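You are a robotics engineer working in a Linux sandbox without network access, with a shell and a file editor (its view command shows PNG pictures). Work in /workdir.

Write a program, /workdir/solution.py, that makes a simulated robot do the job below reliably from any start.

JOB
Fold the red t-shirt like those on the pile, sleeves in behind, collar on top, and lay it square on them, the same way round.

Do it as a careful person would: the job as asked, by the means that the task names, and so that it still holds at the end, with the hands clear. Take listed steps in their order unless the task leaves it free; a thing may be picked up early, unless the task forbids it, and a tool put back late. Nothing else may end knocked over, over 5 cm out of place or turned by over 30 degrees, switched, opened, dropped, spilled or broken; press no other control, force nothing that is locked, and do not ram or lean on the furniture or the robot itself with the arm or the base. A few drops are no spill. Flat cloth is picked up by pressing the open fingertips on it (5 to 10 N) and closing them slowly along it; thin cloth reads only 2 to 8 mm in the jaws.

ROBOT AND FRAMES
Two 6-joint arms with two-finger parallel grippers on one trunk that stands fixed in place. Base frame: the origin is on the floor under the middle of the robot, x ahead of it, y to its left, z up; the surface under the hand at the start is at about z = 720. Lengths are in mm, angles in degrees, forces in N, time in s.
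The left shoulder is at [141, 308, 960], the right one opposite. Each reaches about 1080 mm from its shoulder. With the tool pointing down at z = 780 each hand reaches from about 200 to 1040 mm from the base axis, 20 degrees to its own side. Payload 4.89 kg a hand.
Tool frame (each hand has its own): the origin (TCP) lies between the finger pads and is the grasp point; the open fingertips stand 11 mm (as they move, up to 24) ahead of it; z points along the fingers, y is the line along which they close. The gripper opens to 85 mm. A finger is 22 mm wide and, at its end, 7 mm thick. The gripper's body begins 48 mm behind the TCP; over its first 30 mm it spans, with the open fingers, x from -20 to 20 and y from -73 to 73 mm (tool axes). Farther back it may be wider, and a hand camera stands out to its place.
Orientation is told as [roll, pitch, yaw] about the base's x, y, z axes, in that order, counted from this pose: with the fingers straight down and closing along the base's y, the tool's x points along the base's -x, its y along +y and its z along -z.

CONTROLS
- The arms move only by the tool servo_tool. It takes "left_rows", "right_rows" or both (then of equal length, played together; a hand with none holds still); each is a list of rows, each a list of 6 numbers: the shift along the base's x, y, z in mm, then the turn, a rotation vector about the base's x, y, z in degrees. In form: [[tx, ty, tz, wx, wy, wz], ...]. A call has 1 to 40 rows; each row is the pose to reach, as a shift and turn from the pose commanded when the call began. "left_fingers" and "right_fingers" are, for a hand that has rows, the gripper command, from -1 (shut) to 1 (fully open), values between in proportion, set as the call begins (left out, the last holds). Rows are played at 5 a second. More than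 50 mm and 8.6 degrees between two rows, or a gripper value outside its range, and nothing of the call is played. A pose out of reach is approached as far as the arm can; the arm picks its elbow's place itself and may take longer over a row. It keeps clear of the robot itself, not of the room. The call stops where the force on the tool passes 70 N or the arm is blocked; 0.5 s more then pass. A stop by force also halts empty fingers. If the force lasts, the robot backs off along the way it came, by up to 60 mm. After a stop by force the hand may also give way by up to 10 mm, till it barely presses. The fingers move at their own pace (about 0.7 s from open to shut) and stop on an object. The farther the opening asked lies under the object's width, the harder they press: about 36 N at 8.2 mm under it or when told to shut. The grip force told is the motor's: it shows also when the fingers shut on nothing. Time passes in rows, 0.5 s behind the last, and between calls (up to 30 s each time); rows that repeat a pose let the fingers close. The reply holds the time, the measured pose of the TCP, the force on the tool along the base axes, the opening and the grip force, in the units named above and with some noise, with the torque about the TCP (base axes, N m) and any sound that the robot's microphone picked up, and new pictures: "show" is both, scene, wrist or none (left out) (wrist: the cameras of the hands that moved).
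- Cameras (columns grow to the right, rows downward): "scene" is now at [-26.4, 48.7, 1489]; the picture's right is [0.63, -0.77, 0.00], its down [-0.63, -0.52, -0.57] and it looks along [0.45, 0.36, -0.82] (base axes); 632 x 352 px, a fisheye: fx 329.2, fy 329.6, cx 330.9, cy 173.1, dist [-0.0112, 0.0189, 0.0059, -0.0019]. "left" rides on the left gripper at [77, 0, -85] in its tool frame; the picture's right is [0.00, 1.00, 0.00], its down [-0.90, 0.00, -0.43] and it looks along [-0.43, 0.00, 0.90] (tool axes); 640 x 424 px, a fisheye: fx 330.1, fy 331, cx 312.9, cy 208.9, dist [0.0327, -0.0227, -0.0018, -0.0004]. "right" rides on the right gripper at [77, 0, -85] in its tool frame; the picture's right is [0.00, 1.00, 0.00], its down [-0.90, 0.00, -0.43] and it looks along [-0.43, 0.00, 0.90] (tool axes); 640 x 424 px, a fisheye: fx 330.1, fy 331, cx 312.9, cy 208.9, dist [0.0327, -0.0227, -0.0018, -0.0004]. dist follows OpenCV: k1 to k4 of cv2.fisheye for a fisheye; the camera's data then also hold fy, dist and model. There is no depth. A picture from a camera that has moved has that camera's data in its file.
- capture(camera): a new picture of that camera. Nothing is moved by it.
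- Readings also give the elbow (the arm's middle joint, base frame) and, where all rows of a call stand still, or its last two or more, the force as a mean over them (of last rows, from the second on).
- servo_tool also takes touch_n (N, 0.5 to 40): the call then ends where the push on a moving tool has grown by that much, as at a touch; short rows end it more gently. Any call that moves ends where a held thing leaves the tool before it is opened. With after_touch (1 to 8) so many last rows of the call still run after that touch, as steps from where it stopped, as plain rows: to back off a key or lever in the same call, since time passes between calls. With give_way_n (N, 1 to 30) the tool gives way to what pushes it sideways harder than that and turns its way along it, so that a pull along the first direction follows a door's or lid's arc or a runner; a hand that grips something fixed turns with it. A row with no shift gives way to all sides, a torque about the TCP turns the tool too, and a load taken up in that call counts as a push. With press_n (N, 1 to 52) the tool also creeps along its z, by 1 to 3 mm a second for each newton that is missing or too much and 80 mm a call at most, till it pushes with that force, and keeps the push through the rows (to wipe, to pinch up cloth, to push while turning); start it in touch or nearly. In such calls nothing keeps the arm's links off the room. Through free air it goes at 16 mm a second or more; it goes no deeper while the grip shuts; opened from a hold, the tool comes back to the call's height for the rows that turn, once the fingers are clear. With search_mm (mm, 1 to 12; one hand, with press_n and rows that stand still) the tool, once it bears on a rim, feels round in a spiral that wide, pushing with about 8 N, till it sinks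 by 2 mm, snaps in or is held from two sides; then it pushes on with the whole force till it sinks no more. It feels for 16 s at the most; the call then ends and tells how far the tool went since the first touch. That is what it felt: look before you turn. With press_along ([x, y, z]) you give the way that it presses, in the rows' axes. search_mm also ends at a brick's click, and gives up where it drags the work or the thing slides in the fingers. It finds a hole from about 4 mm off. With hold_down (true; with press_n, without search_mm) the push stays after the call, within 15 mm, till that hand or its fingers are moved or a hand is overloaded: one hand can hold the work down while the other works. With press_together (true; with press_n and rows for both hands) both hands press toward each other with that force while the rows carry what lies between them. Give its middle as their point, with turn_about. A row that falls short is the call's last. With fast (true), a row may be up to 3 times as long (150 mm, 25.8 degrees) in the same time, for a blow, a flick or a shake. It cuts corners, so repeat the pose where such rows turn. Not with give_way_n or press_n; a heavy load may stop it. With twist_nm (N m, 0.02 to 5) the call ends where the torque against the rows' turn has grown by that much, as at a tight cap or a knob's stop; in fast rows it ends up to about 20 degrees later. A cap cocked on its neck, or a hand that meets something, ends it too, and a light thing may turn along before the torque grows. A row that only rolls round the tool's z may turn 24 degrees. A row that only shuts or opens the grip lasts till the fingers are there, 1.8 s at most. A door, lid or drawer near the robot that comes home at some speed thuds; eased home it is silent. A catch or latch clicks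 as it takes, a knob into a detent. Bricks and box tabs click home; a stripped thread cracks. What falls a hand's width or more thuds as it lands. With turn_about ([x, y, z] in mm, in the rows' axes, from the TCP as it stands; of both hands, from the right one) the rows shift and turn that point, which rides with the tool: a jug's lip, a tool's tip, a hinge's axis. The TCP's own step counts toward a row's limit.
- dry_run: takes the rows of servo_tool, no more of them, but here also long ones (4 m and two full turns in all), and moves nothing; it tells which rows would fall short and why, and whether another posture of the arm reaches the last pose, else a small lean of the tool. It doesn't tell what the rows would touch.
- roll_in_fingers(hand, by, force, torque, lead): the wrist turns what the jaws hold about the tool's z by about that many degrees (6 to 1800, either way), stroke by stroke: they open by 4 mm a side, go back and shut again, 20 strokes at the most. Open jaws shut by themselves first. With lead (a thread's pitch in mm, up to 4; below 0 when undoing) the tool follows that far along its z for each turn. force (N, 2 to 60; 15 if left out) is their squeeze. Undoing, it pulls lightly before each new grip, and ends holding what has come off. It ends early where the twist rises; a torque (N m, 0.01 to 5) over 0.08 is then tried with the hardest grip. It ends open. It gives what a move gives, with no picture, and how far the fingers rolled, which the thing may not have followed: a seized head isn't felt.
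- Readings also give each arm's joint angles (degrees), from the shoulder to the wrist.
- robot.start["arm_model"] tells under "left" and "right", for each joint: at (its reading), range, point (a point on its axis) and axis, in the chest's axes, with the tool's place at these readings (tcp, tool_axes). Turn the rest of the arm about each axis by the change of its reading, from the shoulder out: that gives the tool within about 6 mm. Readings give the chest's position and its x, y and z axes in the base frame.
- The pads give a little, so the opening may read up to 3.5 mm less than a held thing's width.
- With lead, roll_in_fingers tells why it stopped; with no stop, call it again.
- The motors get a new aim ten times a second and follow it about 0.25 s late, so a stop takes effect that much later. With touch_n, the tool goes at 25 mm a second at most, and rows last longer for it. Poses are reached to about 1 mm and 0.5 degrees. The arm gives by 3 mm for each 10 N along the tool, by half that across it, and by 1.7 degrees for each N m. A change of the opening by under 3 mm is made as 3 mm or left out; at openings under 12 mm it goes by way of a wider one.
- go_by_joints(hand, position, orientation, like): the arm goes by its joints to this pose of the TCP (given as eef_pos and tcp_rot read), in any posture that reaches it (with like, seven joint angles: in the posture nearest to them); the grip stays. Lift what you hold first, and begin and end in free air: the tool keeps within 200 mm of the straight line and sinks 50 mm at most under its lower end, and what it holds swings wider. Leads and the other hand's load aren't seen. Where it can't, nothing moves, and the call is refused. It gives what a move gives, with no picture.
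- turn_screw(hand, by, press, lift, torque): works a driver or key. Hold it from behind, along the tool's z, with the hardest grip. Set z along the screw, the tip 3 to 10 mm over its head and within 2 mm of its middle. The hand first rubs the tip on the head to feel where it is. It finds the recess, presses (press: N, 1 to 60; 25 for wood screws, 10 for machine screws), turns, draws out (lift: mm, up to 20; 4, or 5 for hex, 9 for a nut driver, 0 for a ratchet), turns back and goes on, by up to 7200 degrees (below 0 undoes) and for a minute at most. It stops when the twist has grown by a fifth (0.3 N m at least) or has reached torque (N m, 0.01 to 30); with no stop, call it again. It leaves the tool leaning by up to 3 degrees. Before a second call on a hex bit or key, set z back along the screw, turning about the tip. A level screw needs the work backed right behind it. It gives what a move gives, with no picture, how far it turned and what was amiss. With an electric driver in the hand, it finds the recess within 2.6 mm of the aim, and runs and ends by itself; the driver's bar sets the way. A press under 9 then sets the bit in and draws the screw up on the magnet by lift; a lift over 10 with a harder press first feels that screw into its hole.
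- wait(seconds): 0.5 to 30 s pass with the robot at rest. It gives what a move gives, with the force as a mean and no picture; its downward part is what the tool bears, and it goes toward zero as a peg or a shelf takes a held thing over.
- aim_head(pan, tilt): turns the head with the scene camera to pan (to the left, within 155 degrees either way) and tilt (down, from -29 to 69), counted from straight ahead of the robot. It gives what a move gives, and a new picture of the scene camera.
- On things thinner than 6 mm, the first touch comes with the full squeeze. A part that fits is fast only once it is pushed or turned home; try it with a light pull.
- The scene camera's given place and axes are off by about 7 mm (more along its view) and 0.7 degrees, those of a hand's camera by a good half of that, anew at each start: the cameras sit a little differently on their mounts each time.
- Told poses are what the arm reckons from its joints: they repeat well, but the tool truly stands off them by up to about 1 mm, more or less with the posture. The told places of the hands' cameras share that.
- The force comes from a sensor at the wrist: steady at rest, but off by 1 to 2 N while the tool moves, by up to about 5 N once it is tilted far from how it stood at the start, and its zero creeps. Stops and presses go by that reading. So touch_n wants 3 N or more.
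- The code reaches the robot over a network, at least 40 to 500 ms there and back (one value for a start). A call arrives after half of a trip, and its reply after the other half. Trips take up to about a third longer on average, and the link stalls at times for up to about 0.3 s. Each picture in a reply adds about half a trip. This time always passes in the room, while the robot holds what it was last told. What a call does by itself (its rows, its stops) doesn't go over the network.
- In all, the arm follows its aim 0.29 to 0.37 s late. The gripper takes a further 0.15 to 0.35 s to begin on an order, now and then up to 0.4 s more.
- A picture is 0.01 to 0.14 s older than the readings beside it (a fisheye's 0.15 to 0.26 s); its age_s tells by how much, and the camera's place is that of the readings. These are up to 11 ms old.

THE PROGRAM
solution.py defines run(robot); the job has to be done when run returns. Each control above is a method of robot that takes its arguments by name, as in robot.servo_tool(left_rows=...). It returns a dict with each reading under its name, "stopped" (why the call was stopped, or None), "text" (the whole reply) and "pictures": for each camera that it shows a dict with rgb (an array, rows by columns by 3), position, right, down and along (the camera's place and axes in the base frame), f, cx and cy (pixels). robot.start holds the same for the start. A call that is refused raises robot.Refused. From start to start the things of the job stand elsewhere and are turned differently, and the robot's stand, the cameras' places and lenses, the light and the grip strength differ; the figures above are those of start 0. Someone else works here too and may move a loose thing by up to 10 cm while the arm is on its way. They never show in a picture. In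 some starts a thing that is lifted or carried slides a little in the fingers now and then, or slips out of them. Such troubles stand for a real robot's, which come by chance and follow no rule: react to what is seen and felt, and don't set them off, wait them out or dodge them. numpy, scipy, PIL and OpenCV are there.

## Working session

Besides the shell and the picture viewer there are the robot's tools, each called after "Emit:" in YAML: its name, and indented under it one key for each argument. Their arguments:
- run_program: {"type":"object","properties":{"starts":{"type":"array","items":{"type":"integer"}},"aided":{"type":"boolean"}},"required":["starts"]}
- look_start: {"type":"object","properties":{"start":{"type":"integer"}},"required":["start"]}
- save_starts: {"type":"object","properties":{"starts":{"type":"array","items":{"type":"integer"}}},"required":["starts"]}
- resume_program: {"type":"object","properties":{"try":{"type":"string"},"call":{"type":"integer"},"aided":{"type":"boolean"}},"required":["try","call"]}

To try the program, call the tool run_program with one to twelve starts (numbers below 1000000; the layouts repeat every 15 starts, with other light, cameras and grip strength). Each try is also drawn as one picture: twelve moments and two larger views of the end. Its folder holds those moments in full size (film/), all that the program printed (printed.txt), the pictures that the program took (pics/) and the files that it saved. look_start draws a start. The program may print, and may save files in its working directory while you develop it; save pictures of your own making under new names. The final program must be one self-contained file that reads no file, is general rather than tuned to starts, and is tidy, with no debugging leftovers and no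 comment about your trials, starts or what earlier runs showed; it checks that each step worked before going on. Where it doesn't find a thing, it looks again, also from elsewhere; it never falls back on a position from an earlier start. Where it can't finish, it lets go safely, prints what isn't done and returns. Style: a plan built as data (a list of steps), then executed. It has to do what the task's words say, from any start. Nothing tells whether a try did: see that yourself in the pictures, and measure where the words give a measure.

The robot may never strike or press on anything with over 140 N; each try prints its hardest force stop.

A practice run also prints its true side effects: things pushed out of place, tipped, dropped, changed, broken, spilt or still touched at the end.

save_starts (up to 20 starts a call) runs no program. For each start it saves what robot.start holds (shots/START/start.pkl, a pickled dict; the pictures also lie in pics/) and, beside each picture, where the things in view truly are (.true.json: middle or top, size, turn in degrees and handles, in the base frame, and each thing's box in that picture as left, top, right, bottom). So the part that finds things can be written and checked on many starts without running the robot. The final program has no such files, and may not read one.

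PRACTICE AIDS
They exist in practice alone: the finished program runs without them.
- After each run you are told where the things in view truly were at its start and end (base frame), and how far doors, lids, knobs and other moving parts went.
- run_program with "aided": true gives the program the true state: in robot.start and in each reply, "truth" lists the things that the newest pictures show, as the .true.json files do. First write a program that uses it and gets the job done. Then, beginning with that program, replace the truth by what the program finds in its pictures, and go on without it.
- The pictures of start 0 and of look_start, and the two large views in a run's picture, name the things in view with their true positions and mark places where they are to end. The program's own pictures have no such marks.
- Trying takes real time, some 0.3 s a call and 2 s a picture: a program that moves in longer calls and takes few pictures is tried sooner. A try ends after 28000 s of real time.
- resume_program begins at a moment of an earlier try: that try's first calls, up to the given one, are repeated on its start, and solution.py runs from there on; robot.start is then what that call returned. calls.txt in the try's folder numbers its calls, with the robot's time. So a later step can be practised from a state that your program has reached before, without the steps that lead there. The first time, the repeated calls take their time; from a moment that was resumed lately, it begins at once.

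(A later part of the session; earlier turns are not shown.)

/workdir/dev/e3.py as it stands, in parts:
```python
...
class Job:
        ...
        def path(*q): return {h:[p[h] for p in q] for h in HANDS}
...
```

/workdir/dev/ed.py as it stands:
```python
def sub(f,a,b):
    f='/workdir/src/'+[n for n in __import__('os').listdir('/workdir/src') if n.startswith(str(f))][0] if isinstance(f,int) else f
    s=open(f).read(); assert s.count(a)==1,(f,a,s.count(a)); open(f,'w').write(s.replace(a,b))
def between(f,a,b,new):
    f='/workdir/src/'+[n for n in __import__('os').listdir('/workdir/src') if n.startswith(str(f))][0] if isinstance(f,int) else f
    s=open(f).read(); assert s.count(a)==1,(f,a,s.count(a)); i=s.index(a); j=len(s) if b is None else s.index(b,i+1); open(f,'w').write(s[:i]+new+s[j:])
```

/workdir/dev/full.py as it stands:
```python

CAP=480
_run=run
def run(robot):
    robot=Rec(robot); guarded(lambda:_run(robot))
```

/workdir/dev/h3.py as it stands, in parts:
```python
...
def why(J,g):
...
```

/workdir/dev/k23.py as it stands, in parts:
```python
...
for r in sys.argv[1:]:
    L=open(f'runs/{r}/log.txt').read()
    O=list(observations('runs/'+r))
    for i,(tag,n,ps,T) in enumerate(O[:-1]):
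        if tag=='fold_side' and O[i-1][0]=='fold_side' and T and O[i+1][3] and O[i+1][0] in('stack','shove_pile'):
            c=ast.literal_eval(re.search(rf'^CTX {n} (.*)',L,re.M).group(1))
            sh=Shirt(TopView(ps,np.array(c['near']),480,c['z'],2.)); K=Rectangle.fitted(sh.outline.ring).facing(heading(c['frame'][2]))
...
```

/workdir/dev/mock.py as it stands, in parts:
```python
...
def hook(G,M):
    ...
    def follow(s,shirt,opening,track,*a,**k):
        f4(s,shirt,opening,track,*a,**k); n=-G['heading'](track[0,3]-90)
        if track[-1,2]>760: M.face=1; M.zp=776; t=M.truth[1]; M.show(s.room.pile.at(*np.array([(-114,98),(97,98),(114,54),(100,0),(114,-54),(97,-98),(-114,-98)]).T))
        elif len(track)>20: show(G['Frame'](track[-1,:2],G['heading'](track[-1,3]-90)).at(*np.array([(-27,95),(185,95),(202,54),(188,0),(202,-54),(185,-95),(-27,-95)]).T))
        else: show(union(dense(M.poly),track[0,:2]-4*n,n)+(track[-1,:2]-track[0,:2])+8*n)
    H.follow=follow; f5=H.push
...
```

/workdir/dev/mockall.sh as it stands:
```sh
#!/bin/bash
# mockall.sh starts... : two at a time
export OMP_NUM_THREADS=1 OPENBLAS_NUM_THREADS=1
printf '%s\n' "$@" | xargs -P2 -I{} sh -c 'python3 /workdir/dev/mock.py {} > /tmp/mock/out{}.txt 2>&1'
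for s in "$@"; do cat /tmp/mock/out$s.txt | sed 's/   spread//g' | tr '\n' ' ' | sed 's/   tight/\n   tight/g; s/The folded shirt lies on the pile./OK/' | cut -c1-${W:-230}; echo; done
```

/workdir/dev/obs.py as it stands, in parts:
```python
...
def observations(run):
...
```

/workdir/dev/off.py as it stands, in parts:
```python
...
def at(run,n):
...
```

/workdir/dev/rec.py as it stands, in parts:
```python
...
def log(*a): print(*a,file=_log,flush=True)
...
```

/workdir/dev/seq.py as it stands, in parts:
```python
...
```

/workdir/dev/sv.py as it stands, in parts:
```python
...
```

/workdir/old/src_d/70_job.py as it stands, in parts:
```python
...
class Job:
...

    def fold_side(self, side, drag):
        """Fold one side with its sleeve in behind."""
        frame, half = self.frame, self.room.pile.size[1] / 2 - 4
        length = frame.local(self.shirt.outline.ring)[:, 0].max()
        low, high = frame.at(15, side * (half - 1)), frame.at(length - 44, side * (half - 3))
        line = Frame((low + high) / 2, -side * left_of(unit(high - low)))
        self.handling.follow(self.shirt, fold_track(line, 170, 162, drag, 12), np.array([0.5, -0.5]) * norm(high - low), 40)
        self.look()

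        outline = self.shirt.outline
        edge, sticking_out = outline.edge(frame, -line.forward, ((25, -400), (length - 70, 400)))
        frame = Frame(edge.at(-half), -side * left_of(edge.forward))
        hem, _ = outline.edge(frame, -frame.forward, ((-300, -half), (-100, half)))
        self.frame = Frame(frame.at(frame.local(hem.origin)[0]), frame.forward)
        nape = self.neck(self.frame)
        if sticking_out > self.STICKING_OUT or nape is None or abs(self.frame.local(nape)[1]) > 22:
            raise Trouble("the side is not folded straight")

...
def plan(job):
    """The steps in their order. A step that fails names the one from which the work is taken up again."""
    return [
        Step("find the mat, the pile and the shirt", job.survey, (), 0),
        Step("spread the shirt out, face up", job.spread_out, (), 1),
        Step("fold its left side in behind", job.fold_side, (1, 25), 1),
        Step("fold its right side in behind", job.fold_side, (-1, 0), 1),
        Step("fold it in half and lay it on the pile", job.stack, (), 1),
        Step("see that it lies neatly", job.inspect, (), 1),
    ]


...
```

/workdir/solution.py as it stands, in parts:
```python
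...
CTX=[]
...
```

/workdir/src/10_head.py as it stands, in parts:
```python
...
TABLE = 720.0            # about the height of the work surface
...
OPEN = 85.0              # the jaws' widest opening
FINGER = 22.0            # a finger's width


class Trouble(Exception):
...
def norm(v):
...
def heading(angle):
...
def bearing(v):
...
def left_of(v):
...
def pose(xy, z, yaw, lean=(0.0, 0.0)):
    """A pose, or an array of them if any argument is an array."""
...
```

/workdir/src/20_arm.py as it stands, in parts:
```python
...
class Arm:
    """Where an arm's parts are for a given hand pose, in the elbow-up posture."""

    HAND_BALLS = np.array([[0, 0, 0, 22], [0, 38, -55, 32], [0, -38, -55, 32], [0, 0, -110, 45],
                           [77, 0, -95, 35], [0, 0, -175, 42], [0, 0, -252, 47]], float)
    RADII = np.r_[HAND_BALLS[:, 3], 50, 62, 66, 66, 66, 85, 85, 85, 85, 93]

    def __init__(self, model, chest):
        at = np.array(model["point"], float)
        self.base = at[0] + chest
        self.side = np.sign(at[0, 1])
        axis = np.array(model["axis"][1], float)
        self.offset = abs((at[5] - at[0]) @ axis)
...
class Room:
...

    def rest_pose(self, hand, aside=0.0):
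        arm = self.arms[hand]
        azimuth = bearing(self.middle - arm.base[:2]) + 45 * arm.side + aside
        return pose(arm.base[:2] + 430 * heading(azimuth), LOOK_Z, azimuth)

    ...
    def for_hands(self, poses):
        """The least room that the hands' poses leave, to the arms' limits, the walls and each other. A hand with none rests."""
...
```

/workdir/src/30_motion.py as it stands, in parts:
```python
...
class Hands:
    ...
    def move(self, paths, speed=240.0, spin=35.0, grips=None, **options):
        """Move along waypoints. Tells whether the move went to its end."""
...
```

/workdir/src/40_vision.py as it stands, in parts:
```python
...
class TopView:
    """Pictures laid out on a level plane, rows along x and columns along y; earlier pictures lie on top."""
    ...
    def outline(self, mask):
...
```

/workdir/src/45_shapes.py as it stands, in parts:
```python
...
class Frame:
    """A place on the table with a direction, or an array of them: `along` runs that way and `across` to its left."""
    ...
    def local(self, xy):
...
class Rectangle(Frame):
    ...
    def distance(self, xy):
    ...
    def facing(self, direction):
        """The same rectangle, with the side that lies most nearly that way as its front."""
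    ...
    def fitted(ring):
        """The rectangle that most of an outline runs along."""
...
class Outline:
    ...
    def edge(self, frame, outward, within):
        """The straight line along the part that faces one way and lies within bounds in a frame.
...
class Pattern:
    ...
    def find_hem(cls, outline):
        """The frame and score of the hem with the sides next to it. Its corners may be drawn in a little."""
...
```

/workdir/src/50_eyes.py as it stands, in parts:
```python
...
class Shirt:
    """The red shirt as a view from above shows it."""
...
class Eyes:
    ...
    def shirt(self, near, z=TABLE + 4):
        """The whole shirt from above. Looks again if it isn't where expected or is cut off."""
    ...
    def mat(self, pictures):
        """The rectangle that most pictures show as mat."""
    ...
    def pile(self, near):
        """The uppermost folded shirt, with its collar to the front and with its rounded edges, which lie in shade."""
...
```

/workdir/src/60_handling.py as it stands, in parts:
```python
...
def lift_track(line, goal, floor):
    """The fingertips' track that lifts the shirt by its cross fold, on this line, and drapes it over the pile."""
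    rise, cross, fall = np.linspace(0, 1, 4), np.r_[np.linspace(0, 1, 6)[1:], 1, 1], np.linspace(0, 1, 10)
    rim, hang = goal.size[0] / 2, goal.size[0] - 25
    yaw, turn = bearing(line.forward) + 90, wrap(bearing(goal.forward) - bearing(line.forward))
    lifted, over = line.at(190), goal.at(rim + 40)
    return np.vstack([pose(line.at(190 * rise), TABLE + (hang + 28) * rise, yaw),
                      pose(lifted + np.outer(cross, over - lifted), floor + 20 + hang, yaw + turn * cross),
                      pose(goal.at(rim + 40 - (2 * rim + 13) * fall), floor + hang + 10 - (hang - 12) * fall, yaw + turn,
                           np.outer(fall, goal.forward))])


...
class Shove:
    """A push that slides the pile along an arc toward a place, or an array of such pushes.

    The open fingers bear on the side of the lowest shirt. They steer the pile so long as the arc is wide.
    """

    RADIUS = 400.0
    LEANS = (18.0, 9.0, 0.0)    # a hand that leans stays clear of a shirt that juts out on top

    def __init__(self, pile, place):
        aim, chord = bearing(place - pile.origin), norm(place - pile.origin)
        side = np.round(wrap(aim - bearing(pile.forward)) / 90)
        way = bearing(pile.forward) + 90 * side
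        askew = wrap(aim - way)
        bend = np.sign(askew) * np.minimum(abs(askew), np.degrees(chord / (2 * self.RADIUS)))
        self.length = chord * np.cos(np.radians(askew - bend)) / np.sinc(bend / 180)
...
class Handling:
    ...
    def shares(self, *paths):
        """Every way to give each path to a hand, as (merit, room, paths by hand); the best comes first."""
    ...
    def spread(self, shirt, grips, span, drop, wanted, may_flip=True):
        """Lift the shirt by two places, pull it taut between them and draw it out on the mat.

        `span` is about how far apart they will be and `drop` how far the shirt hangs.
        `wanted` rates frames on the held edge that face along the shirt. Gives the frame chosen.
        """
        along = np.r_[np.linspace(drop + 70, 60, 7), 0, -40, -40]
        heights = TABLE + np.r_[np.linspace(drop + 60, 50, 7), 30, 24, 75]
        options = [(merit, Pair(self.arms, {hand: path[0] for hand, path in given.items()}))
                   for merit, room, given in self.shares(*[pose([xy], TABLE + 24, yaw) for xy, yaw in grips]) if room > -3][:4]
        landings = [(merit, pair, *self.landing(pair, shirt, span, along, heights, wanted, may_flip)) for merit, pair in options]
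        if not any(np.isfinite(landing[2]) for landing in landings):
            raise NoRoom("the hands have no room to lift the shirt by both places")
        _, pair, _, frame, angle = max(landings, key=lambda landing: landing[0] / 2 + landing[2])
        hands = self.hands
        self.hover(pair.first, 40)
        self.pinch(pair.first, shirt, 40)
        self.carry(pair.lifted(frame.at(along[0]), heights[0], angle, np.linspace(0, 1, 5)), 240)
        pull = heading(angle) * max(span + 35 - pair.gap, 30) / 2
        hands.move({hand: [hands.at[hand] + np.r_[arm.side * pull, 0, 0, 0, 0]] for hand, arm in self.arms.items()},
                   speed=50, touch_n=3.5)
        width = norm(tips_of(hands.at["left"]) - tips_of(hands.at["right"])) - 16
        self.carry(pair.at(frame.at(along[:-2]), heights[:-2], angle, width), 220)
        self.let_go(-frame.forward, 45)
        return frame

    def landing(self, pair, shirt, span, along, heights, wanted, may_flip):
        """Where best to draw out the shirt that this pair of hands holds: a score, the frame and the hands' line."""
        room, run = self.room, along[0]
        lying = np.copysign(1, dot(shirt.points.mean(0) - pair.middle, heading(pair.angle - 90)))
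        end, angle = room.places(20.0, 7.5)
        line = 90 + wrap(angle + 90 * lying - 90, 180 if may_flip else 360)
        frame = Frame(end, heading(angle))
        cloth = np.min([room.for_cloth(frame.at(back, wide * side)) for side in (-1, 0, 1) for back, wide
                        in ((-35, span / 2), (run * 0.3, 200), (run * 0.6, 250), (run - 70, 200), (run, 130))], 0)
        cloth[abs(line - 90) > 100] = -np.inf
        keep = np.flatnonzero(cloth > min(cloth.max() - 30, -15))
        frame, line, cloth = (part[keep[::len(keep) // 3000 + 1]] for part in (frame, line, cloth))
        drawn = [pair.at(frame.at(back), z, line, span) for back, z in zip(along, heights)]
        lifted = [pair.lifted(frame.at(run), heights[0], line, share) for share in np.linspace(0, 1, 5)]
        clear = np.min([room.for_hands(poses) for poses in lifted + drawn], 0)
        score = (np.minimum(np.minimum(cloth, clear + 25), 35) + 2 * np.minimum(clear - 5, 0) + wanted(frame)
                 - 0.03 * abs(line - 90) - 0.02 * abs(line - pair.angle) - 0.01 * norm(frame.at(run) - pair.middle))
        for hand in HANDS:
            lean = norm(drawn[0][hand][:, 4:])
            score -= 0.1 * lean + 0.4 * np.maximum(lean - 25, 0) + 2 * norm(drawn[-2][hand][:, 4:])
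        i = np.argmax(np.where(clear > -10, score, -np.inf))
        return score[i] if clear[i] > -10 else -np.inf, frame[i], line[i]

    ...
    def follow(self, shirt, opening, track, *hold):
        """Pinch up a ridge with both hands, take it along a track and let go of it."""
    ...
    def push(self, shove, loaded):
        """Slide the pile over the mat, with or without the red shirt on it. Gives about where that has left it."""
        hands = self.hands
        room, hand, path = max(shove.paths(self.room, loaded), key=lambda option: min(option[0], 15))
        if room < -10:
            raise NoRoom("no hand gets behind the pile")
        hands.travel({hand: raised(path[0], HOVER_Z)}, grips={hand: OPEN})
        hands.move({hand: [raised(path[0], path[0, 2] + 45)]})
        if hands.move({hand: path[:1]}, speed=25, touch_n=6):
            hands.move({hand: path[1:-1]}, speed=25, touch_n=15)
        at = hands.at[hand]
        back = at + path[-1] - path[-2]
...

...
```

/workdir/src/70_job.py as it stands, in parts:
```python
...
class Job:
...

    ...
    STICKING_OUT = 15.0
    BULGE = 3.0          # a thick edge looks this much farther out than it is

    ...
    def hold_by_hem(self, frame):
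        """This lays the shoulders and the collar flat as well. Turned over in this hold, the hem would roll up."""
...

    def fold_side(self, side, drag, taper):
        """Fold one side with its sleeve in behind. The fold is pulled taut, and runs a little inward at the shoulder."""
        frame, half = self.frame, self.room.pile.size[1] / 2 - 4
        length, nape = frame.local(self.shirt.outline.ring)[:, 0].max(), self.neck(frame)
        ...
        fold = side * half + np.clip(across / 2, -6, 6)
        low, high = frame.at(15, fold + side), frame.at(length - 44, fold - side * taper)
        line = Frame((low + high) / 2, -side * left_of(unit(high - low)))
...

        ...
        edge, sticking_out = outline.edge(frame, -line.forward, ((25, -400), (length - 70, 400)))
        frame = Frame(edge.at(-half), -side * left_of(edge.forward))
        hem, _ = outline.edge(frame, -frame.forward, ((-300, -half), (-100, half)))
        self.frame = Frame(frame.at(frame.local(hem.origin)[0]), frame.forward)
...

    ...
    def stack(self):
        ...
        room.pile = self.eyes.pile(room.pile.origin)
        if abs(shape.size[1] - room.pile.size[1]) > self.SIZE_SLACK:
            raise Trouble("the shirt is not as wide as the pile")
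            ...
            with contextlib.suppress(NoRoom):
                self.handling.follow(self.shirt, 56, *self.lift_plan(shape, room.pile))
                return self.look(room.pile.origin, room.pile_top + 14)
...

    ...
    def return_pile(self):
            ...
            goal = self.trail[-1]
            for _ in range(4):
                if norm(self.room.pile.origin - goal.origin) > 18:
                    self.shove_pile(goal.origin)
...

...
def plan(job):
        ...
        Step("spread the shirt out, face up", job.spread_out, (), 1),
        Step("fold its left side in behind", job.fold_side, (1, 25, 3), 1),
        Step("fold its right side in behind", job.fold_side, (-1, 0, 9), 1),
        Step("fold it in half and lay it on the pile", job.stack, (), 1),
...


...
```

```bash
cd /workdir && sed -n 98,118p runs/026_start68/log.txt | cut -c1-200; rm -f view/*.png; python3 dev/seq.py view/a.png 330 2.2 -9 026_start68 >/dev/null; cat > /tmp/t1.py <<'E'
import sys; sys.path.insert(0,'/workdir/dev')
from off import *
for n in (146,210):
    J=at('026_start68',n); body,_=J.pattern.find_hem(J.shirt.outline); print('mat',J.room.mat.origin,bearing(J.room.mat.forward),J.room.mat.size)
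    H=J.handling; sp=H.spread
    def spread(shirt,grips,*a,**k):
        print(grips)
        for m,r,g in H.shares(*[pose([xy],TABLE+24,yaw) for xy,yaw in grips])[:4]:
            print(round(m),round(r),{h:p.round().tolist() for h,p in g.items()}); why(J,g)
    H.spread=spread; J.hold_by_hem(body)
E
python3 /tmp/t1.py
```

```text
>> fold_side 1 25 3
  = neck [ 715.9 -211.8]
#86 [1716] t=169.2 n=8 right=-0.06 left=-0.06  |l 366 -17 812.3 r 0 0 -16 F 1 -0 0 w40.0 |r 717 -120 811.6 r 0 0 -16 F 1 0 -0 w40.3
   dry: every row is in reach
  = can_follow True
  = has_moved False
  = has_moved False
#89 [1726] t=170.6 n=1   |l 366 -17 765.7 r 0 0 -16 F -0 -0 -0 w40.0 |r 717 -121 765.5 r 0 0 -16 F 1 -0 -0 w40.3
#90 [1752] t=172.6 n=6 touch_n=6 touch |r 718 -120 744.9 r 0 0 -16 F 0 0 2 w40.3
#91 [1782] t=174.6 n=6 touch_n=6 touch |l 366 -17 745.3 r 0 0 -16 F -0 0 2 w40.0
#92 [1909] t=180.3 n=1 right=-1.0 left=-1.0  |l 367 -18 747.0 r 0 -0 -16 F -0 1 5 w4.0 |r 718 -121 746.5 r 0 0 -16 F 0 0 4 w3.7
#93 [2008] t=184.9 n=19   |l 364 9 755.6 r -0 -0 -16 F -0 -1 -0 w3.7 |r 732 -98 756.1 r 0 0 -16 F 0 0 -0 w3.7
#94 [2045] t=187.6 n=7 right=-0.29 left=-0.29  |l 375 47 800.8 r -0 -0 -16 F 0 -0 -1 w29.4 |r 744 -60 801.1 r 0 0 -16 F 0 0 -1 w30.4
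#95 [2048] t=190.2 n=9 left=1.0 right=1.0  |l 490 -40 1219.4 r -12 4 -18 F 1 0 -1 w85.2 |r 438 -246 1220.1 r 12 6 -17 F 1 -0 1 w84.9
OBS fold_side 97 [ 521.7 -156.1] area 112040.0 print 3568.0 {'centre': [537.0, -142.0, 726.0], 'top_z': 747.0, 'own_corners': [[334.0, -25.0, 722.0], [283.0, -209.0, 728.0], [582.0, -308.0, 721.0], [6
CTX 97 {'at': [490.0, -41.0, 1220.0], 'right': [438.0, -246.0, 1220.0], 'error': {'left': [1.22, -5.16], 'right': [-5.34, 0.83]}, 'mat': [374.5, -389.3, -44.71, 786.7, 1199.8], 'pile': [218.9, -753.4,
  = edge (F([539.3 -21.7] 75.2) 17.49)
  = edge (F([328. -57.] 166.8) 1.26)
  = neck [ 730.2 -172.7]
!! trouble in fold_side the side is not folded straight
#98 [2056] t=193.2 n=6 left=0.18  |l 490 -40 1219.4 r -12 4 -18 F 0 0 -0 w50.5
mat [ 374.5 -389.3] -44.71 [ 786.7 1199.8]
[(array([494.37798209,   2.56315807]), np.float64(82.09681860983372)), (array([ 278.77935634, -161.47722664]), np.float64(172.0968186098342))]
27 56 {'left': [[494.0, 3.0, 744.0, -98.0, 0.0, 0.0]], 'right': [[279.0, -161.0, 744.0, 172.0, 0.0, 0.0]]}
    left reach [204] 
      wall [57] 
      lean [0]
    right reach [63] 
      wall [56] 
      lean [0]
      gaps [133] (np.int64(0), np.int64(2), np.int64(4))
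25 56 {'left': [[494.0, 3.0, 744.0, 82.0, 0.0, 0.0]], 'right': [[279.0, -161.0, 744.0, 172.0, 0.0, 0.0]]}
    left reach [165] 
      wall [57] 
      lean [0]
    right reach [63] 
      wall [56] 
      lean [0]
      gaps [82] (np.int64(0), np.int64(4), np.int64(4))
-33 -4 {'left': [[494.0, 3.0, 744.0, -98.0, 0.0, 0.0]], 'right': [[279.0, -161.0, 744.0, -8.0, 0.0, 0.0]]}
    left reach [204] 
      wall [57] 
      lean [0]
    right reach [63] 
      wall [-4] 
      lean [0]
      gaps [143] (np.int64(0), np.int64(2), np.int64(1))
-34 -4 {'left': [[494.0, 3.0, 744.0, 82.0, 0.0, 0.0]], 'right': [[279.0, -161.0, 744.0, -8.0, 0.0, 0.0]]}
    left reach [165] 
      wall [57] 
      lean [0]
    right reach [63] 
      wall [-4] 
      lean [0]
      gaps [133] (np.int64(0), np.int64(4), np.int64(1))
mat [ 374. -389.] -44.71 [ 787. 1200.]
[(array([478., -10.]), np.float64(85.43102868480932)), (array([ 259., -190.]), np.float64(175.43102868480923))]
16 25 {'left': [[478.0, -10.0, 744.0, -95.0, 0.0, 0.0]], 'right': [[259.0, -190.0, 744.0, 175.0, 0.0, 0.0]]}
    left reach [204] 
      wall [73] 
      lean [0]
    right reach [25] 
      wall [36] 
      lean [0]
      gaps [143] (np.int64(0), np.int64(2), np.int64(4))
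15 25 {'left': [[478.0, -10.0, 744.0, 85.0, 0.0, 0.0]], 'right': [[259.0, -190.0, 744.0, 175.0, 0.0, 0.0]]}
    left reach [149] 
      wall [73] 
      lean [0]
    right reach [25] 
      wall [36] 
      lean [0]
      gaps [95] (np.int64(0), np.int64(4), np.int64(4))
-32 -4 {'left': [[478.0, -10.0, 744.0, -95.0, 0.0, 0.0]], 'right': [[259.0, -190.0, 744.0, -5.0, 0.0, 0.0]]}
    left reach [204] 
      wall [73] 
      lean [0]
    right reach [25] 
      wall [-4] 
      lean [0]
      gaps [156] (np.int64(0), np.int64(2), np.int64(1))
-34 -4 {'left': [[478.0, -10.0, 744.0, 85.0, 0.0, 0.0]], 'right': [[259.0, -190.0, 744.0, -5.0, 0.0, 0.0]]}
    left reach [149] 
      wall [73] 
      lean [0]
    right reach [25] 
      wall [-4] 
      lean [0]
      gaps [147] (np.int64(0), np.int64(4), np.int64(1))
```

View /workdir/view/a.png

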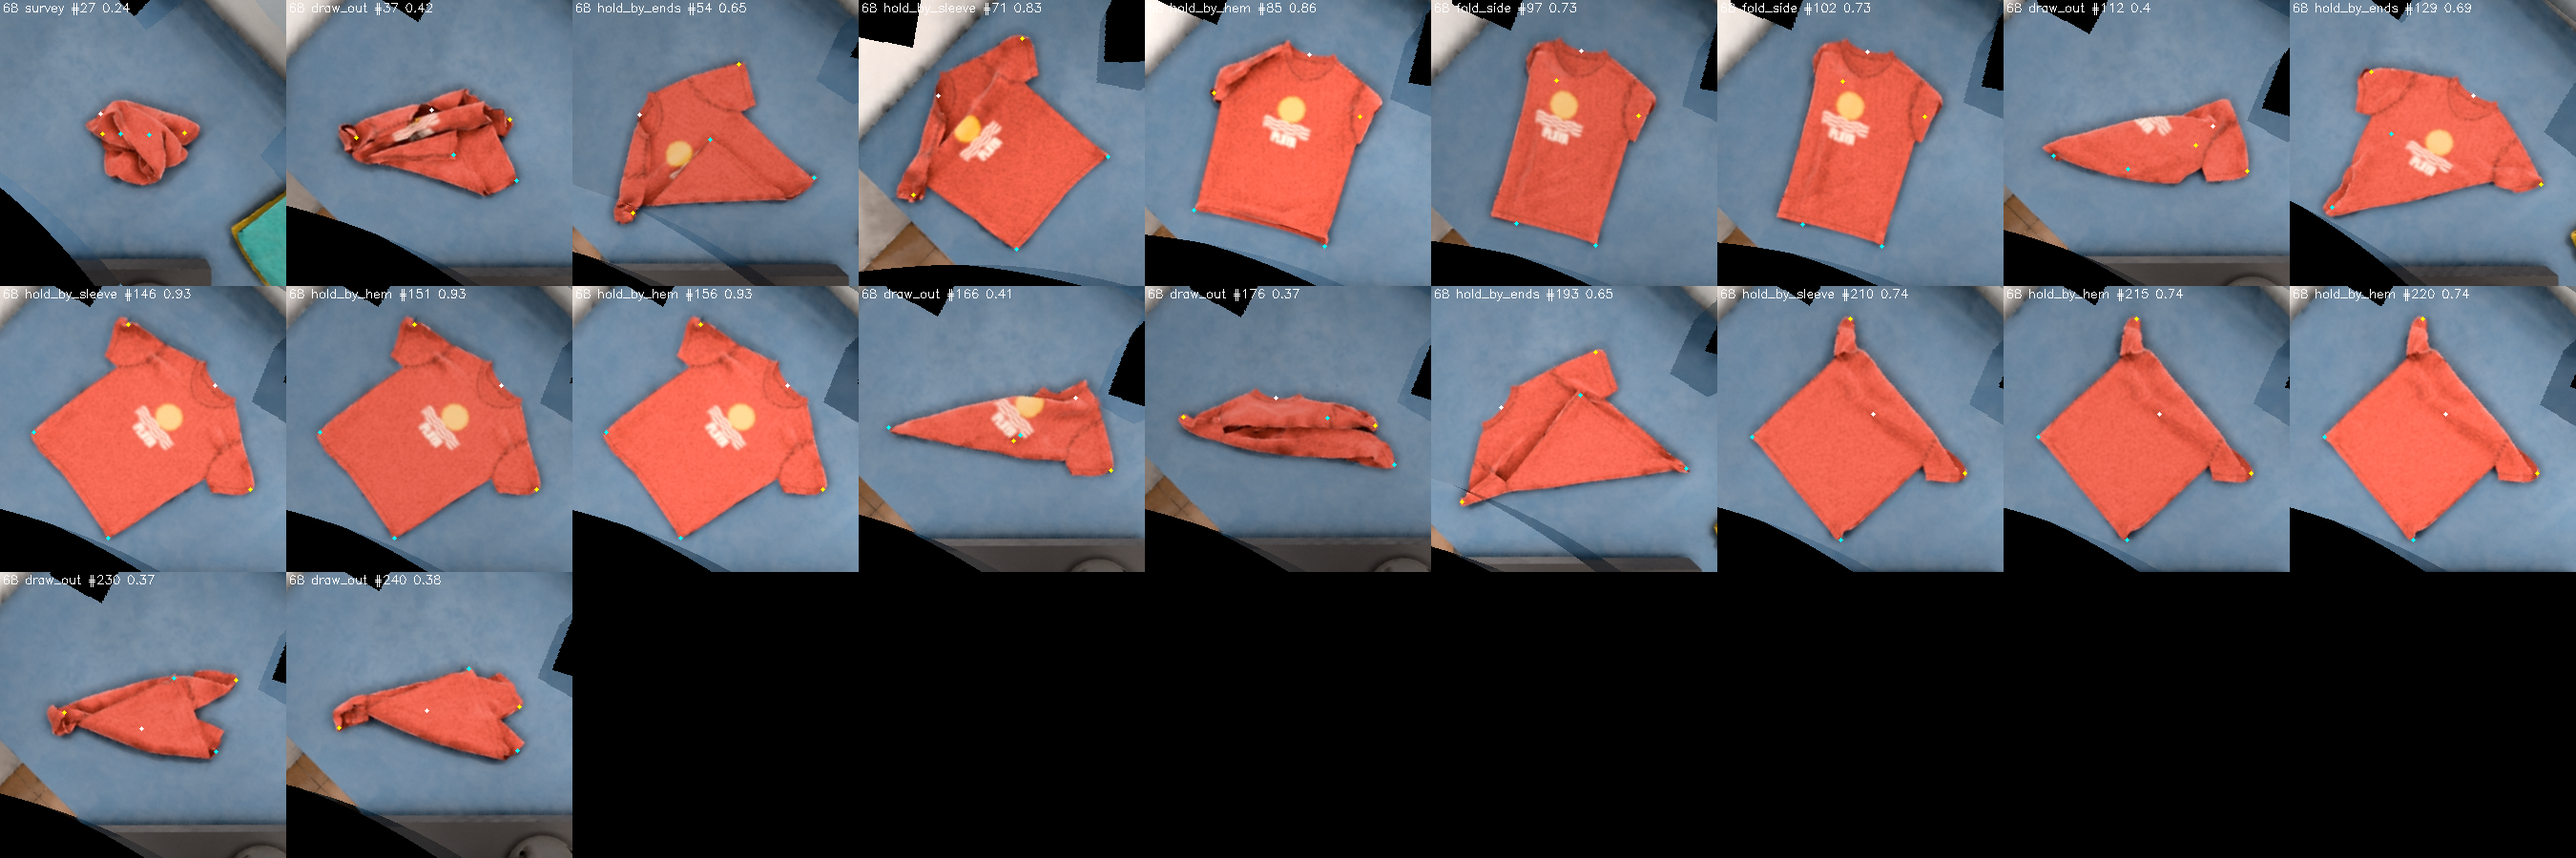

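```bash
cd /workdir && cat > dev/k24.py <<'E'
"""edges of the strip (hem, mid, shoulder) and of the packet (back, mid, front), from the neck's line"""
import sys,re,ast,glob; sys.path.insert(0,'/workdir/dev')
from sv import *
A=[]
for r in sys.argv[1:]:
    L=open(f'runs/{r}/log.txt').read(); O=list(observations('runs/'+r))
    C=lambda n:ast.literal_eval(re.search(rf'^CTX {n} (.*)',L,re.M).group(1))
    def edges(sh,F,als):
        q=F.local(sh.outline.ring); return np.array([[q[abs(q[:,0]-a)<12,1].max(),q[abs(q[:,0]-a)<12,1].min()] for a in als])
    for i,(tag,n,ps,T) in enumerate(O[:-1]):
        if tag=='fold_side' and O[i-1][0]=='fold_side' and O[i+1][0] in('stack','shove_pile') and C(O[i+1][1])['z']>760:
            c=C(n); sh=Shirt(TopView(ps,np.array(c['near']),480,c['z'],2.)); K=Rectangle.fitted(sh.outline.ring).facing(heading(c['frame'][2]))
            e=edges(sh,K,np.array([30,200,370])-K.size[0]/2); c2=C(O[i+1][1]); P=Frame(c2['pile'][:2],heading(c2['pile'][2]))
            s2=Shirt(TopView(O[i+1][2],P.origin,220,772,1.)); e2=edges(s2,P,(-85,0,60)); q=P.local(s2.outline.ring)
            A.append(np.r_[e[:,0]-e[:,1],e2[:,0]-e2[:,1],e2.mean(1),q[:,0].min(),q[:,0].max()]); print(r[4:],n,'pile',c2['pile'][3:],'strip',A[-1][:3].round(),'packet',A[-1][3:6].round(),'mid',A[-1][6:9].round(),'ends',A[-1][9:].round())
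print(np.median(A,0).round(),np.std(A,0).round())
E
python3 dev/k24.py $(ls runs | grep -E '^02[6]')
```

```text
start60 111 pile [229.7, 191.8] strip [196. 189. 186.] packet [198. 212. 224.] mid [-2. -7. -7.] ends [-114.  116.]
start61 108 pile [229.6, 191.3] strip [200. 188. 178.] packet [194. 206. 207.] mid [-0.  2.  1.] ends [-113.  123.]
start62 115 pile [228.8, 189.1] strip [194. 173. 180.] packet [183. 190. 194.] mid [2. 7. 7.] ends [-112.  123.]
start64 107 pile [228.0, 188.3] strip [185. 174. 185.] packet [173. 188. 193.] mid [2. 4. 1.] ends [-111.  120.]
start65 110 pile [230.1, 189.8] strip [187. 187. 187.] packet [194. 199. 206.] mid [3. 3. 4.] ends [-114.  120.]
start67 110 pile [230.7, 193.5] strip [197. 189. 187.] packet [195. 208. 221.] mid [ 3.  1. -2.] ends [-114.  126.]
start69 112 pile [227.7, 189.5] strip [194. 178. 181.] packet [185. 207. 224.] mid [ -0. -11. -16.] ends [-115.  116.]
start70 88 pile [227.5, 186.6] strip [194. 184. 178.] packet [181. 190. 199.] mid [ 0. -0.  1.] ends [-109.  117.]
start71 110 pile [224.0, 186.0] strip [183. 175. 174.] packet [183. 194. 205.] mid [  0.  -5. -10.] ends [-117.  117.]
start74 164 pile [225.3, 185.7] strip [181. 180. 172.] packet [182. 191. 199.] mid [1. 1. 4.] ends [-110.  129.]
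[ 194.  182.  181.  184.  196.  205.    1.    1.    1. -113.  120.] [ 6.  6.  5.  8.  9. 11.  2.  5.  7.  2.  4.]
```

```bash
cd /workdir && cp -r src old/src_h && cat > /tmp/e1.py <<'E'
import sys; sys.path.insert(0,'/workdir/dev')
from ed import *
# strip
sub(70,'''    def fold_side(self, side, drag, taper):
        """Fold one side with its sleeve in behind. The fold is pulled taut, and runs a little inward at the shoulder."""
        frame, half = self.frame, self.room.pile.size[1] / 2 - 4''','''    def fold_side(self, side, drag):
        """Fold one side with its sleeve in behind. The fold is pulled taut, and runs inward at the hem, which is to lie hidden."""
        frame, half = self.frame, self.room.pile.size[1] / 2 - 9''')
sub(70,'frame.at(15, fold + side), frame.at(length - 44, fold - side * taper)','frame.at(15, fold - 4 * side), frame.at(length - 44, fold)')
sub(70,'(1, 25, 3), 1)','(1, 25), 1)'); sub(70,'(-1, 0, 9), 1)','(-1, 0), 1)')
sub(70,'self.handling.follow(self.shirt, 56, *','self.handling.follow(self.shirt, 2 * RIDGE, *')
sub(10,'''FINGER = 22.0            # a finger's width
''','''FINGER = 22.0            # a finger's width
RIDGE = 33.0             # the cross fold is pinched up this high, so that the jaws hold its lowest layer too
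''')
sub(60,'rim, hang = goal.size[0] / 2, goal.size[0] - 25','rim, hang = goal.size[0] / 2, goal.size[0] - RIDGE + 3')
sub(60,'''    lifted, over = line.at(190), goal.at(rim + 40)
    return np.vstack([pose(line.at(190 * rise), TABLE + (hang + 28) * rise, yaw),''','''    lifted, over = line.at(185), goal.at(rim + 40)
    return np.vstack([pose(line.at(185 * rise), TABLE + (hang + 28) * rise, yaw),''')
sub(60,'pose(goal.at(rim + 40 - (2 * rim + 13) * fall), floor','pose(goal.at(rim + 40 - (2 * rim + 41 - RIDGE) * fall), floor')
# pile as an obstacle
sub(20,'''    def rest_pose(self''','''    def off_pile(self, p):
        """The room that a hand leaves beside or above the pile."""
        return np.maximum(self.pile.distance(p[..., :2]) - 45, p[..., 2] - self.pile_top - 50)

    def rest_pose(self''')
sub(60,'''        clear = np.min([room.for_hands(poses) for poses in lifted + drawn], 0)
''','''        clear = np.min([*map(room.for_hands, lifted + drawn), *(room.off_pile(p) for poses in drawn for p in poses.values())], 0)
''')
sub(20,'[77, 0, -95, 35]','[80, 0, -95, 26]')
sub(60,'if room > -3][:4]','if room > -8][:4]')
# push
sub(60,'LEANS = (18.0, 9.0, 0.0)    # a hand that leans stays clear of a shirt that juts out on top','LEANS = (15.0, 8.0, 0.0)    # leaning, a hand clears a shirt that juts out on top; leaning more, it rides up')
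sub(60,'hands.move({hand: path[1:-1]}, speed=25, touch_n=15)','hands.move({hand: path[1:-1]}, speed=60)')
sub(70,'''            for _ in range(4):
                if norm(self.room.pile.origin - goal.origin) > 18:''','''            for _ in range(3):
                if norm(self.room.pile.origin - goal.origin) > 24:''')
E
python3 /tmp/e1.py && python3 dev/build.py dev/full.py && mkdir -p /tmp/mock && time W=520 dev/mockall.sh 0 1 2 3 4 5 6 7 8 9 10 11 12 13 14
```

```text
start 0    out [597. 605.] 90.0; 495 [837. 305.] 165.0; 460 [817. 325.] 158.0; 300 [357. 265.] 0.0;Could not fold it in half and lay it on the pile: the shirt is not as wide as the pile.    out [597. 605.] 90.0; 495 [357. 325.] 0.0; 460 [817. 305.] 165.0; 300 [377.  45.] 38.0;Could not fold it in half and lay it on the pile: the shirt is not as wide as the pile.    out [517. 605.] 75.0; 495 [357. 345.] -7.0; 460 [817. 285.] 165.0; 300 [357. 265.] 0.0;OK t 451.2 stops 0 cpu 62 

start 1    out [429. 316.] 120.0; 495 [849. 116.] -180.0; 460 [869.  96.] -180.0; 300 [329.  76.] 0.0;Could not fold it in half and lay it on the pile: the shirt is not as wide as the pile.    out [429. 316.] 120.0; 495 [369.  56.] 0.0; 460 [869.  96.] -180.0; 300 [329.  56.] 0.0;Could not fold it in half and lay it on the pile: the shirt is not as wide as the pile.    out [429. 316.] 120.0; 495 [389. 116.] 0.0; 460 [729.  16.] 142.0; 300 [349.  96.] -7.0;Could not fold it in half and lay it on the pile: the shirt 

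start 2    out [521.  48.] 105.0; 495 [ 681. -172.] -165.0; 460 [ 681. -192.] -172.0; 300 [ 361. -152.] 7.0;Could not fold it in half and lay it on the pile: the shirt is not as wide as the pile.    out [561.  88.] 105.0; 495 [ 401. -292.] 23.0; 460 [ 721. -272.] -180.0; 300 [ 381. -112.] -7.0;Could not fold it in half and lay it on the pile: the shirt is not as wide as the pile.    out [521.  48.] 90.0; 495 [ 421. -192.] 0.0; 460 [ 721. -272.] -180.0; 300 [ 381. -112.] -7.0;Could not fold it in half and lay it on 

start 3    out [433. 272.] 135.0; 495 [853. 112.] -180.0; 460 [853. 112.] 172.0; 300 [373. 172.] -7.0;Could not fold it in half and lay it on the pile: the shirt is not as wide as the pile.    out [753. 272.] 45.0; 495 [393. 112.] 0.0; 460 [833. 132.] 172.0; 300 [373. 252.] -15.0;Could not fold it in half and lay it on the pile: the shirt is not as wide as the pile.    out [753. 272.] 45.0; 495 [373. 132.] -7.0; 460 [793.  72.] 158.0; 300 [373. 252.] -15.0;Could not fold it in half and lay it on the pile: the shirt

start 4    out [433. 310.] 135.0; 495 [753. 130.] -172.0; 460 [853. 130.] -180.0; 300 [353.  90.] 7.0;Could not fold it in half and lay it on the pile: the shirt is not as wide as the pile.    out [833. 270.] 45.0; 495 [373. 170.] -15.0; 460 [853. 130.] 172.0; 300 [353. 150.] -7.0;OK t 305.4 stops 0 cpu 30 

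start 5    out [443. 596.] 105.0; 495 [823. 296.] 172.0; 460 [843. 236.] 172.0; 300 [403. 156.] 7.0;Could not fold it in half and lay it on the pile: the shirt is not as wide as the pile.    out [523. 556.] 105.0; 495 [403. 196.] 0.0; 460 [843. 216.] 165.0; 300 [403. 156.] 7.0;Could not fold it in half and lay it on the pile: the shirt is not as wide as the pile.    out [483. 556.] 90.0; 495 [403. 236.] -7.0; 460 [843. 236.] 165.0; 300 [403. 236.] -7.0;Could not fold it in half and lay it on the pile: the shirt is 

start 6    out [435. 410.] 90.0; 495 [775. 230.] -180.0; 460 [835. 210.] 172.0; 300 [415. 190.] 7.0;Could not fold it in half and lay it on the pile: the shirt is not as wide as the pile.    out [395. 450.] 90.0; 495 [375. 290.] -15.0; 460 [855. 190.] 172.0; 300 [355. 270.] -15.0;Could not fold it in half and lay it on the pile: the shirt is not as wide as the pile.    out [395. 450.] 90.0; 495 [355. 270.] -7.0; 460 [795. 210.] 158.0; 300 [395. 250.] 0.0;Could not fold it in half and lay it on the pile: the shirt i

start 7    out [440. 360.] 120.0; 495 [860. 120.] 172.0; 460 [860. 140.] 172.0; 300 [360. 160.] -7.0;Could not fold it in half and lay it on the pile: the shirt is not as wide as the pile.    out [480. 360.] 120.0; 495 [380. 160.] -7.0; 460 [860. 140.] 172.0; 300 [360. 240.] -15.0;Could not fold it in half and lay it on the pile: the shirt is not as wide as the pile.    out [440. 360.] 120.0; 495 [360. 160.] -7.0; 460 [780.  20.] 150.0; 300 [360. 240.] -15.0;OK t 453.8 stops 0 cpu 53 

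start 8    out [419.   5.] 90.0; 495 [ 339. -315.] 7.0; 460 [ 559. -355.] 128.0; 300 [339. -35.] -30.0;   push False [ 520. -379.] -24;   push True [ 215. -749.] -55;OK t 222.8 stops 0 cpu 21 

start 9    out [724. 269.] 45.0; 495 [664. -11.] 128.0; 460 [804. 149.] -180.0; 300 [384. 209.] -7.0;Could not fold it in half and lay it on the pile: the shirt is not as wide as the pile.    out [724. 269.] 45.0; 495 [664. -11.] 135.0; 460 [804. 149.] -180.0; 300 [384. 209.] -7.0;Could not fold it in half and lay it on the pile: the shirt is not as wide as the pile.    out [724. 269.] 45.0; 495 [404. 109.] 15.0; 460 [804. 149.] -180.0; 300 [364. 249.] -15.0;OK t 459.0 stops 0 cpu 48 

start 10    out [472. 322.] 90.0; 495 [852. 162.] -180.0; 460 [852. 182.] 172.0; 300 [352.  82.] 7.0;Could not fold it in half and lay it on the pile: the shirt is not as wide as the pile.    out [472. 362.] 90.0; 495 [352. 102.] -7.0; 460 [832. 142.] -180.0; 300 [352.  82.] 7.0;Could not fold it in half and lay it on the pile: the shirt is not as wide as the pile.    out [432. 362.] 90.0; 495 [352. 102.] -7.0; 460 [832. 162.] 165.0; 300 [352.  82.] 7.0;Could not fold it in half and lay it on the pile: the shirt is

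start 11    out [445. -98.] 105.0; 495 [ 345. -358.] 7.0; 460 [ 665. -478.] 165.0; 300 [ 345. -138.] -23.0;Could not fold it in half and lay it on the pile: the shirt is not as wide as the pile.    out [445. -98.] 105.0; 495 [ 345. -358.] 7.0; 460 [ 665. -518.] 158.0; 300 [ 365. -158.] -23.0;Could not fold it in half and lay it on the pile: the shirt is not as wide as the pile.    out [445. -98.] 90.0; 495 [ 345. -338.] 0.0; 460 [ 665. -518.] 158.0; 300 [ 365. -158.] -23.0;   push False [ 283. -796.] -21;   push Fa

start 12    out [484. 413.] 90.0; 495 [404. 273.] -7.0; 460 [764. 273.] 172.0; 300 [404. 253.] 0.0;Could not fold it in half and lay it on the pile: the shirt is not as wide as the pile.    out [484. 413.] 90.0; 495 [404. 253.] 0.0; 460 [744. 273.] -180.0; 300 [404. 233.] 7.0;Could not fold it in half and lay it on the pile: the shirt is not as wide as the pile.    out [484. 413.] 90.0; 495 [404. 273.] -7.0; 460 [744. 273.] -180.0; 300 [404. 233.] 7.0;Could not fold it in half and lay it on the pile: the shirt is n

start 13    out [469. 319.] 75.0; 495 [809. 119.] -180.0; 460 [849. 119.] 172.0; 300 [369.  79.] 7.0;Could not fold it in half and lay it on the pile: the shirt is not as wide as the pile.    out [469. 359.] 75.0; 495 [389. 199.] -7.0; 460 [849. 179.] 172.0; 300 [369.  79.] 7.0;Could not fold it in half and lay it on the pile: the shirt is not as wide as the pile.    out [469. 319.] 75.0; 495 [369. 219.] -15.0; 460 [809. 119.] 165.0; 300 [369. 179.] -7.0;Could not fold it in half and lay it on the pile: the shirt i

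start 14    out [410. 259.] 90.0; 495 [670.  59.] 150.0; 460 [670. 119.] 172.0; 300 [350. 119.] 0.0;Could not fold it in half and lay it on the pile: the shirt is not as wide as the pile.    out [370. 259.] 90.0; 495 [630. -61.] 128.0; 460 [670.  99.] 165.0; 300 [350. 119.] 0.0;OK t 313.8 stops 0 cpu 30 

real	6m13.735s
user	12m1.854s
sys	0m7.912s
```

```bash
cd /workdir && cat > /tmp/e2.py <<'E'
import sys; sys.path.insert(0,'/workdir/dev')
from ed import *
sub(70,"if abs(shape.size[1] - room.pile.size[1]) > self.SIZE_SLACK:","if abs(shape.size[1] + self.GIVE - room.pile.size[1]) > self.SIZE_SLACK:")
sub(70,"""    BULGE = 3.0 ""","""    GIVE = 10.0          # a folded shirt grows this much wider while it hangs
    BULGE = 3.0 """)
sub('/workdir/dev/mock.py','track[0,:2]-4*n,n)','track[0,:2]+3*n,n)')
E
python3 /tmp/e2.py && python3 dev/build.py dev/full.py && time W=420 dev/mockall.sh 2 11 8 9 3 12
```

```text
start 2    out [521.  48.] 105.0; 495 [ 681. -172.] -165.0; 460 [ 681. -192.] -172.0; 300 [ 361. -152.] 7.0;   push False [ 567. -375.] -9;   push True [ 377. -680.] -55;OK t 216.8 stops 0 cpu 16 

start 11    out [445. -98.] 105.0; 495 [ 345. -358.] 7.0; 460 [ 665. -478.] 165.0; 300 [ 345. -138.] -23.0;   push False [ 283. -796.] -21;   push False [ 423. -420.] -21;   push True [ 280. -794.] -21;   push True [ 171. -753.] -19;OK t 251.8 stops 0 cpu 25 

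start 8    out [419.   5.] 90.0; 495 [ 339. -315.] 7.0; 460 [ 559. -355.] 128.0; 300 [339. -35.] -30.0;Could not fold its left side in behind: an edge of the shirt is not where it should be.    out [ 459. -635.] -90.0; 495 [ 339. -335.] 7.0; 460 [ 559. -355.] 128.0; 300 [339. -35.] -30.0;   out [419.   5.] 90.0; 495 [ 339. -315.] 7.0; 460 [ 559. -355.] 128.0; 300 [339. -35.] -30.0;   push False [ 520. -379.] -24;   p

start 9    out [724. 269.] 45.0; 495 [664. -11.] 128.0; 460 [804. 149.] -180.0; 300 [384. 209.] -7.0;OK t 187.8 stops 0 cpu 17 

start 3    out [433. 272.] 135.0; 495 [853. 112.] -180.0; 460 [853. 112.] 172.0; 300 [373. 172.] -7.0;OK t 182.4 stops 0 cpu 17 

start 12    out [484. 413.] 90.0; 495 [404. 273.] -7.0; 460 [764. 273.] 172.0; 300 [404. 253.] 0.0;OK t 188.0 stops 0 cpu 14 

real	1m16.034s
user	2m19.183s
sys	0m1.962s
```

```bash
cd /workdir && grep -n -B12 -m1 'trouble in edge' /tmp/mock/log8.txt | cut -c1-220;  grep -n -m3 -A3 '>> fold_side' /tmp/mock/log8.txt | cut -c1-200; grep -n 'flat_frame\|find_hem' /tmp/mock/log8.txt | head
```

```text
100-  = has_moved False
101-  = has_moved False
102-#85 [17] t=125.2 n=1   |l 376 37 765.1 r 0 -0 -29 F 0 0 0 w40.0 |r 695 -143 765.1 r 0 -0 -29 F 0 0 0 w40.0
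103-#86 [17] t=127.2 n=6 touch_n=6 touch |r 695 -143 737.1 r 0 -0 -29 F 0 0 0 w40.0
104-#87 [17] t=129.2 n=6 touch_n=6 touch |l 376 37 737.1 r 0 -0 -29 F 0 0 0 w40.0
105-#88 [17] t=130.2 n=1 right=-1.0 left=-1.0  |l 376 37 744.1 r 0 -0 -29 F 0 0 0 w4.0 |r 695 -143 744.2 r 0 -0 -29 F 0 0 0 w4.0
106-#89 [17] t=134.8 n=19   |l 383 62 756.0 r 0 -0 -29 F 0 0 0 w4.0 |r 713 -124 756.0 r 0 -0 -29 F 0 0 0 w4.0
107-#90 [17] t=137.0 n=7 right=-0.29 left=-0.29  |l 403 97 801.0 r 0 -0 -29 F 0 0 0 w30.000000000000004 |r 733 -89 801.0 r 0 -0 -29 F 0 0 0 w30.000000000000004
108-#91 [17] t=139.6 n=9 left=1.0 right=1.0  |l 465 -32 1220.0 r -11 6 -17 F 0 0 0 w85.0 |r 407 -229 1220.0 r 11 6 -16 F 0 0 0 w85.0
109-OBS fold_side 93 [ 497.7 -149.6] area 107860.0 print 3796.0 {'centre': [440.0, -408.0, 746.0], 'top_z': 793.0, 'own_corners': [[452.0, -423.0, 721.0], [454.0, -356.0, 721.0], [454.0, -314.0, 725.0], [457.0, -505.0, 7
110-CTX 93 {'at': [465.0, -33.0, 1220.0], 'right': [407.0, -229.0, 1220.0], 'error': {'left': [0.0, 0.0], 'right': [0.0, 0.0]}, 'mat': [379.5, -394.6, -44.48, 794.7, 1193.8], 'pile': [215.0, -749.2, -54.98, 226.3, 188.0]
111-  = edge (F([459.8  27.7] 60.7) 0.65)
112:!! trouble in edge an edge of the shirt is not where it should be
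95:>> fold_side 1 25
96-  = neck [ 677.3 -230.7]
97-#82 [17] t=124.2 n=8 right=-0.06 left=-0.06  |l 376 37 811.1 r 0 -0 -29 F 0 0 0 w40.0 |r 695 -143 811.1 r 0 -0 -29 F 0 0 0 w40.0
98-   dry: 71 ok{'left': np.float64(0.0), 'right': np.float64(0.0)}
--
265:>> fold_side 1 25
266-  = neck [ 677.1 -231.7]
267-#209 [46] t=320.6 n=8 right=-0.06 left=-0.06  |l 376 36 811.1 r 0 0 -29 F 0 0 0 w40.0 |r 695 -144 811.1 r -0 0 -29 F 0 0 0 w40.0
268-   dry: 70 ok{'left': np.float64(0.0), 'right': np.float64(0.0)}
--
284:>> fold_side -1 0
285-  = neck [ 692.6 -203.5]
286-#221 [47] t=338.2 n=7 left=-0.06 right=-0.06  |l 309 -81 811.1 r 0 -0 -30 F 0 0 0 w40.0 |r 626 -262 811.1 r -0 0 -30 F 0 0 0 w40.0
287-   dry: 13 ok{'left': np.float64(14.0), 'right': np.float64(14.0)}
22:  = find_hem (F([ 486.5 -499.9] 167.9) 0.41)
36:  = find_hem (F([ 511.8 -319.1] 146.9) 0.33)
55:  = find_hem (F([ 513.6 -526.4] 96.1) 0.37)
73:  = find_hem (F([ 362.4 -102.7] -52.5) 1.00)
75:  = flat_frame None
92:  = find_hem (F([322.9 -25.8] -30.1) 1.00)
94:  = flat_frame F([322.9 -25.8] -30.0)
121:  = find_hem (F([305.6 -54.1] -30.5) 0.63)
135:  = find_hem (F([ 367.3 -306.8] -33.1) 0.34)
154:  = find_hem (F([453.8 -86.5] -81.2) 0.39)
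```

```bash
cd /workdir && cat > /tmp/e3.py <<'E'
import sys; sys.path.insert(0,'/workdir/dev')
from ed import *
sub(70,"frame = Frame(edge.at(-half), -side * left_of(edge.forward))","frame = Frame(edge.at(-half, edge.local(frame.origin)[1]), -side * left_of(edge.forward))")
sub(70,"((-300, -half), (-100, half))","((-90, -half), (90, half))")
E
python3 /tmp/e3.py && python3 dev/build.py dev/full.py && W=420 dev/mockall.sh 8 1; sed -i 's/CAP=480/CAP=520/' dev/full.py; python3 dev/build.py dev/full.py
```

```text
start 8    out [419.   5.] 90.0; 495 [ 339. -315.] 7.0; 460 [ 559. -355.] 128.0; 300 [339. -35.] -30.0;   push False [ 520. -379.] -24;   push True [ 215. -749.] -55;OK t 223.0 stops 0 cpu 21 

start 1    out [429. 316.] 120.0; 495 [849. 116.] -180.0; 460 [869.  96.] -180.0; 300 [329.  76.] 0.0;OK t 177.8 stops 0 cpu 19 
```

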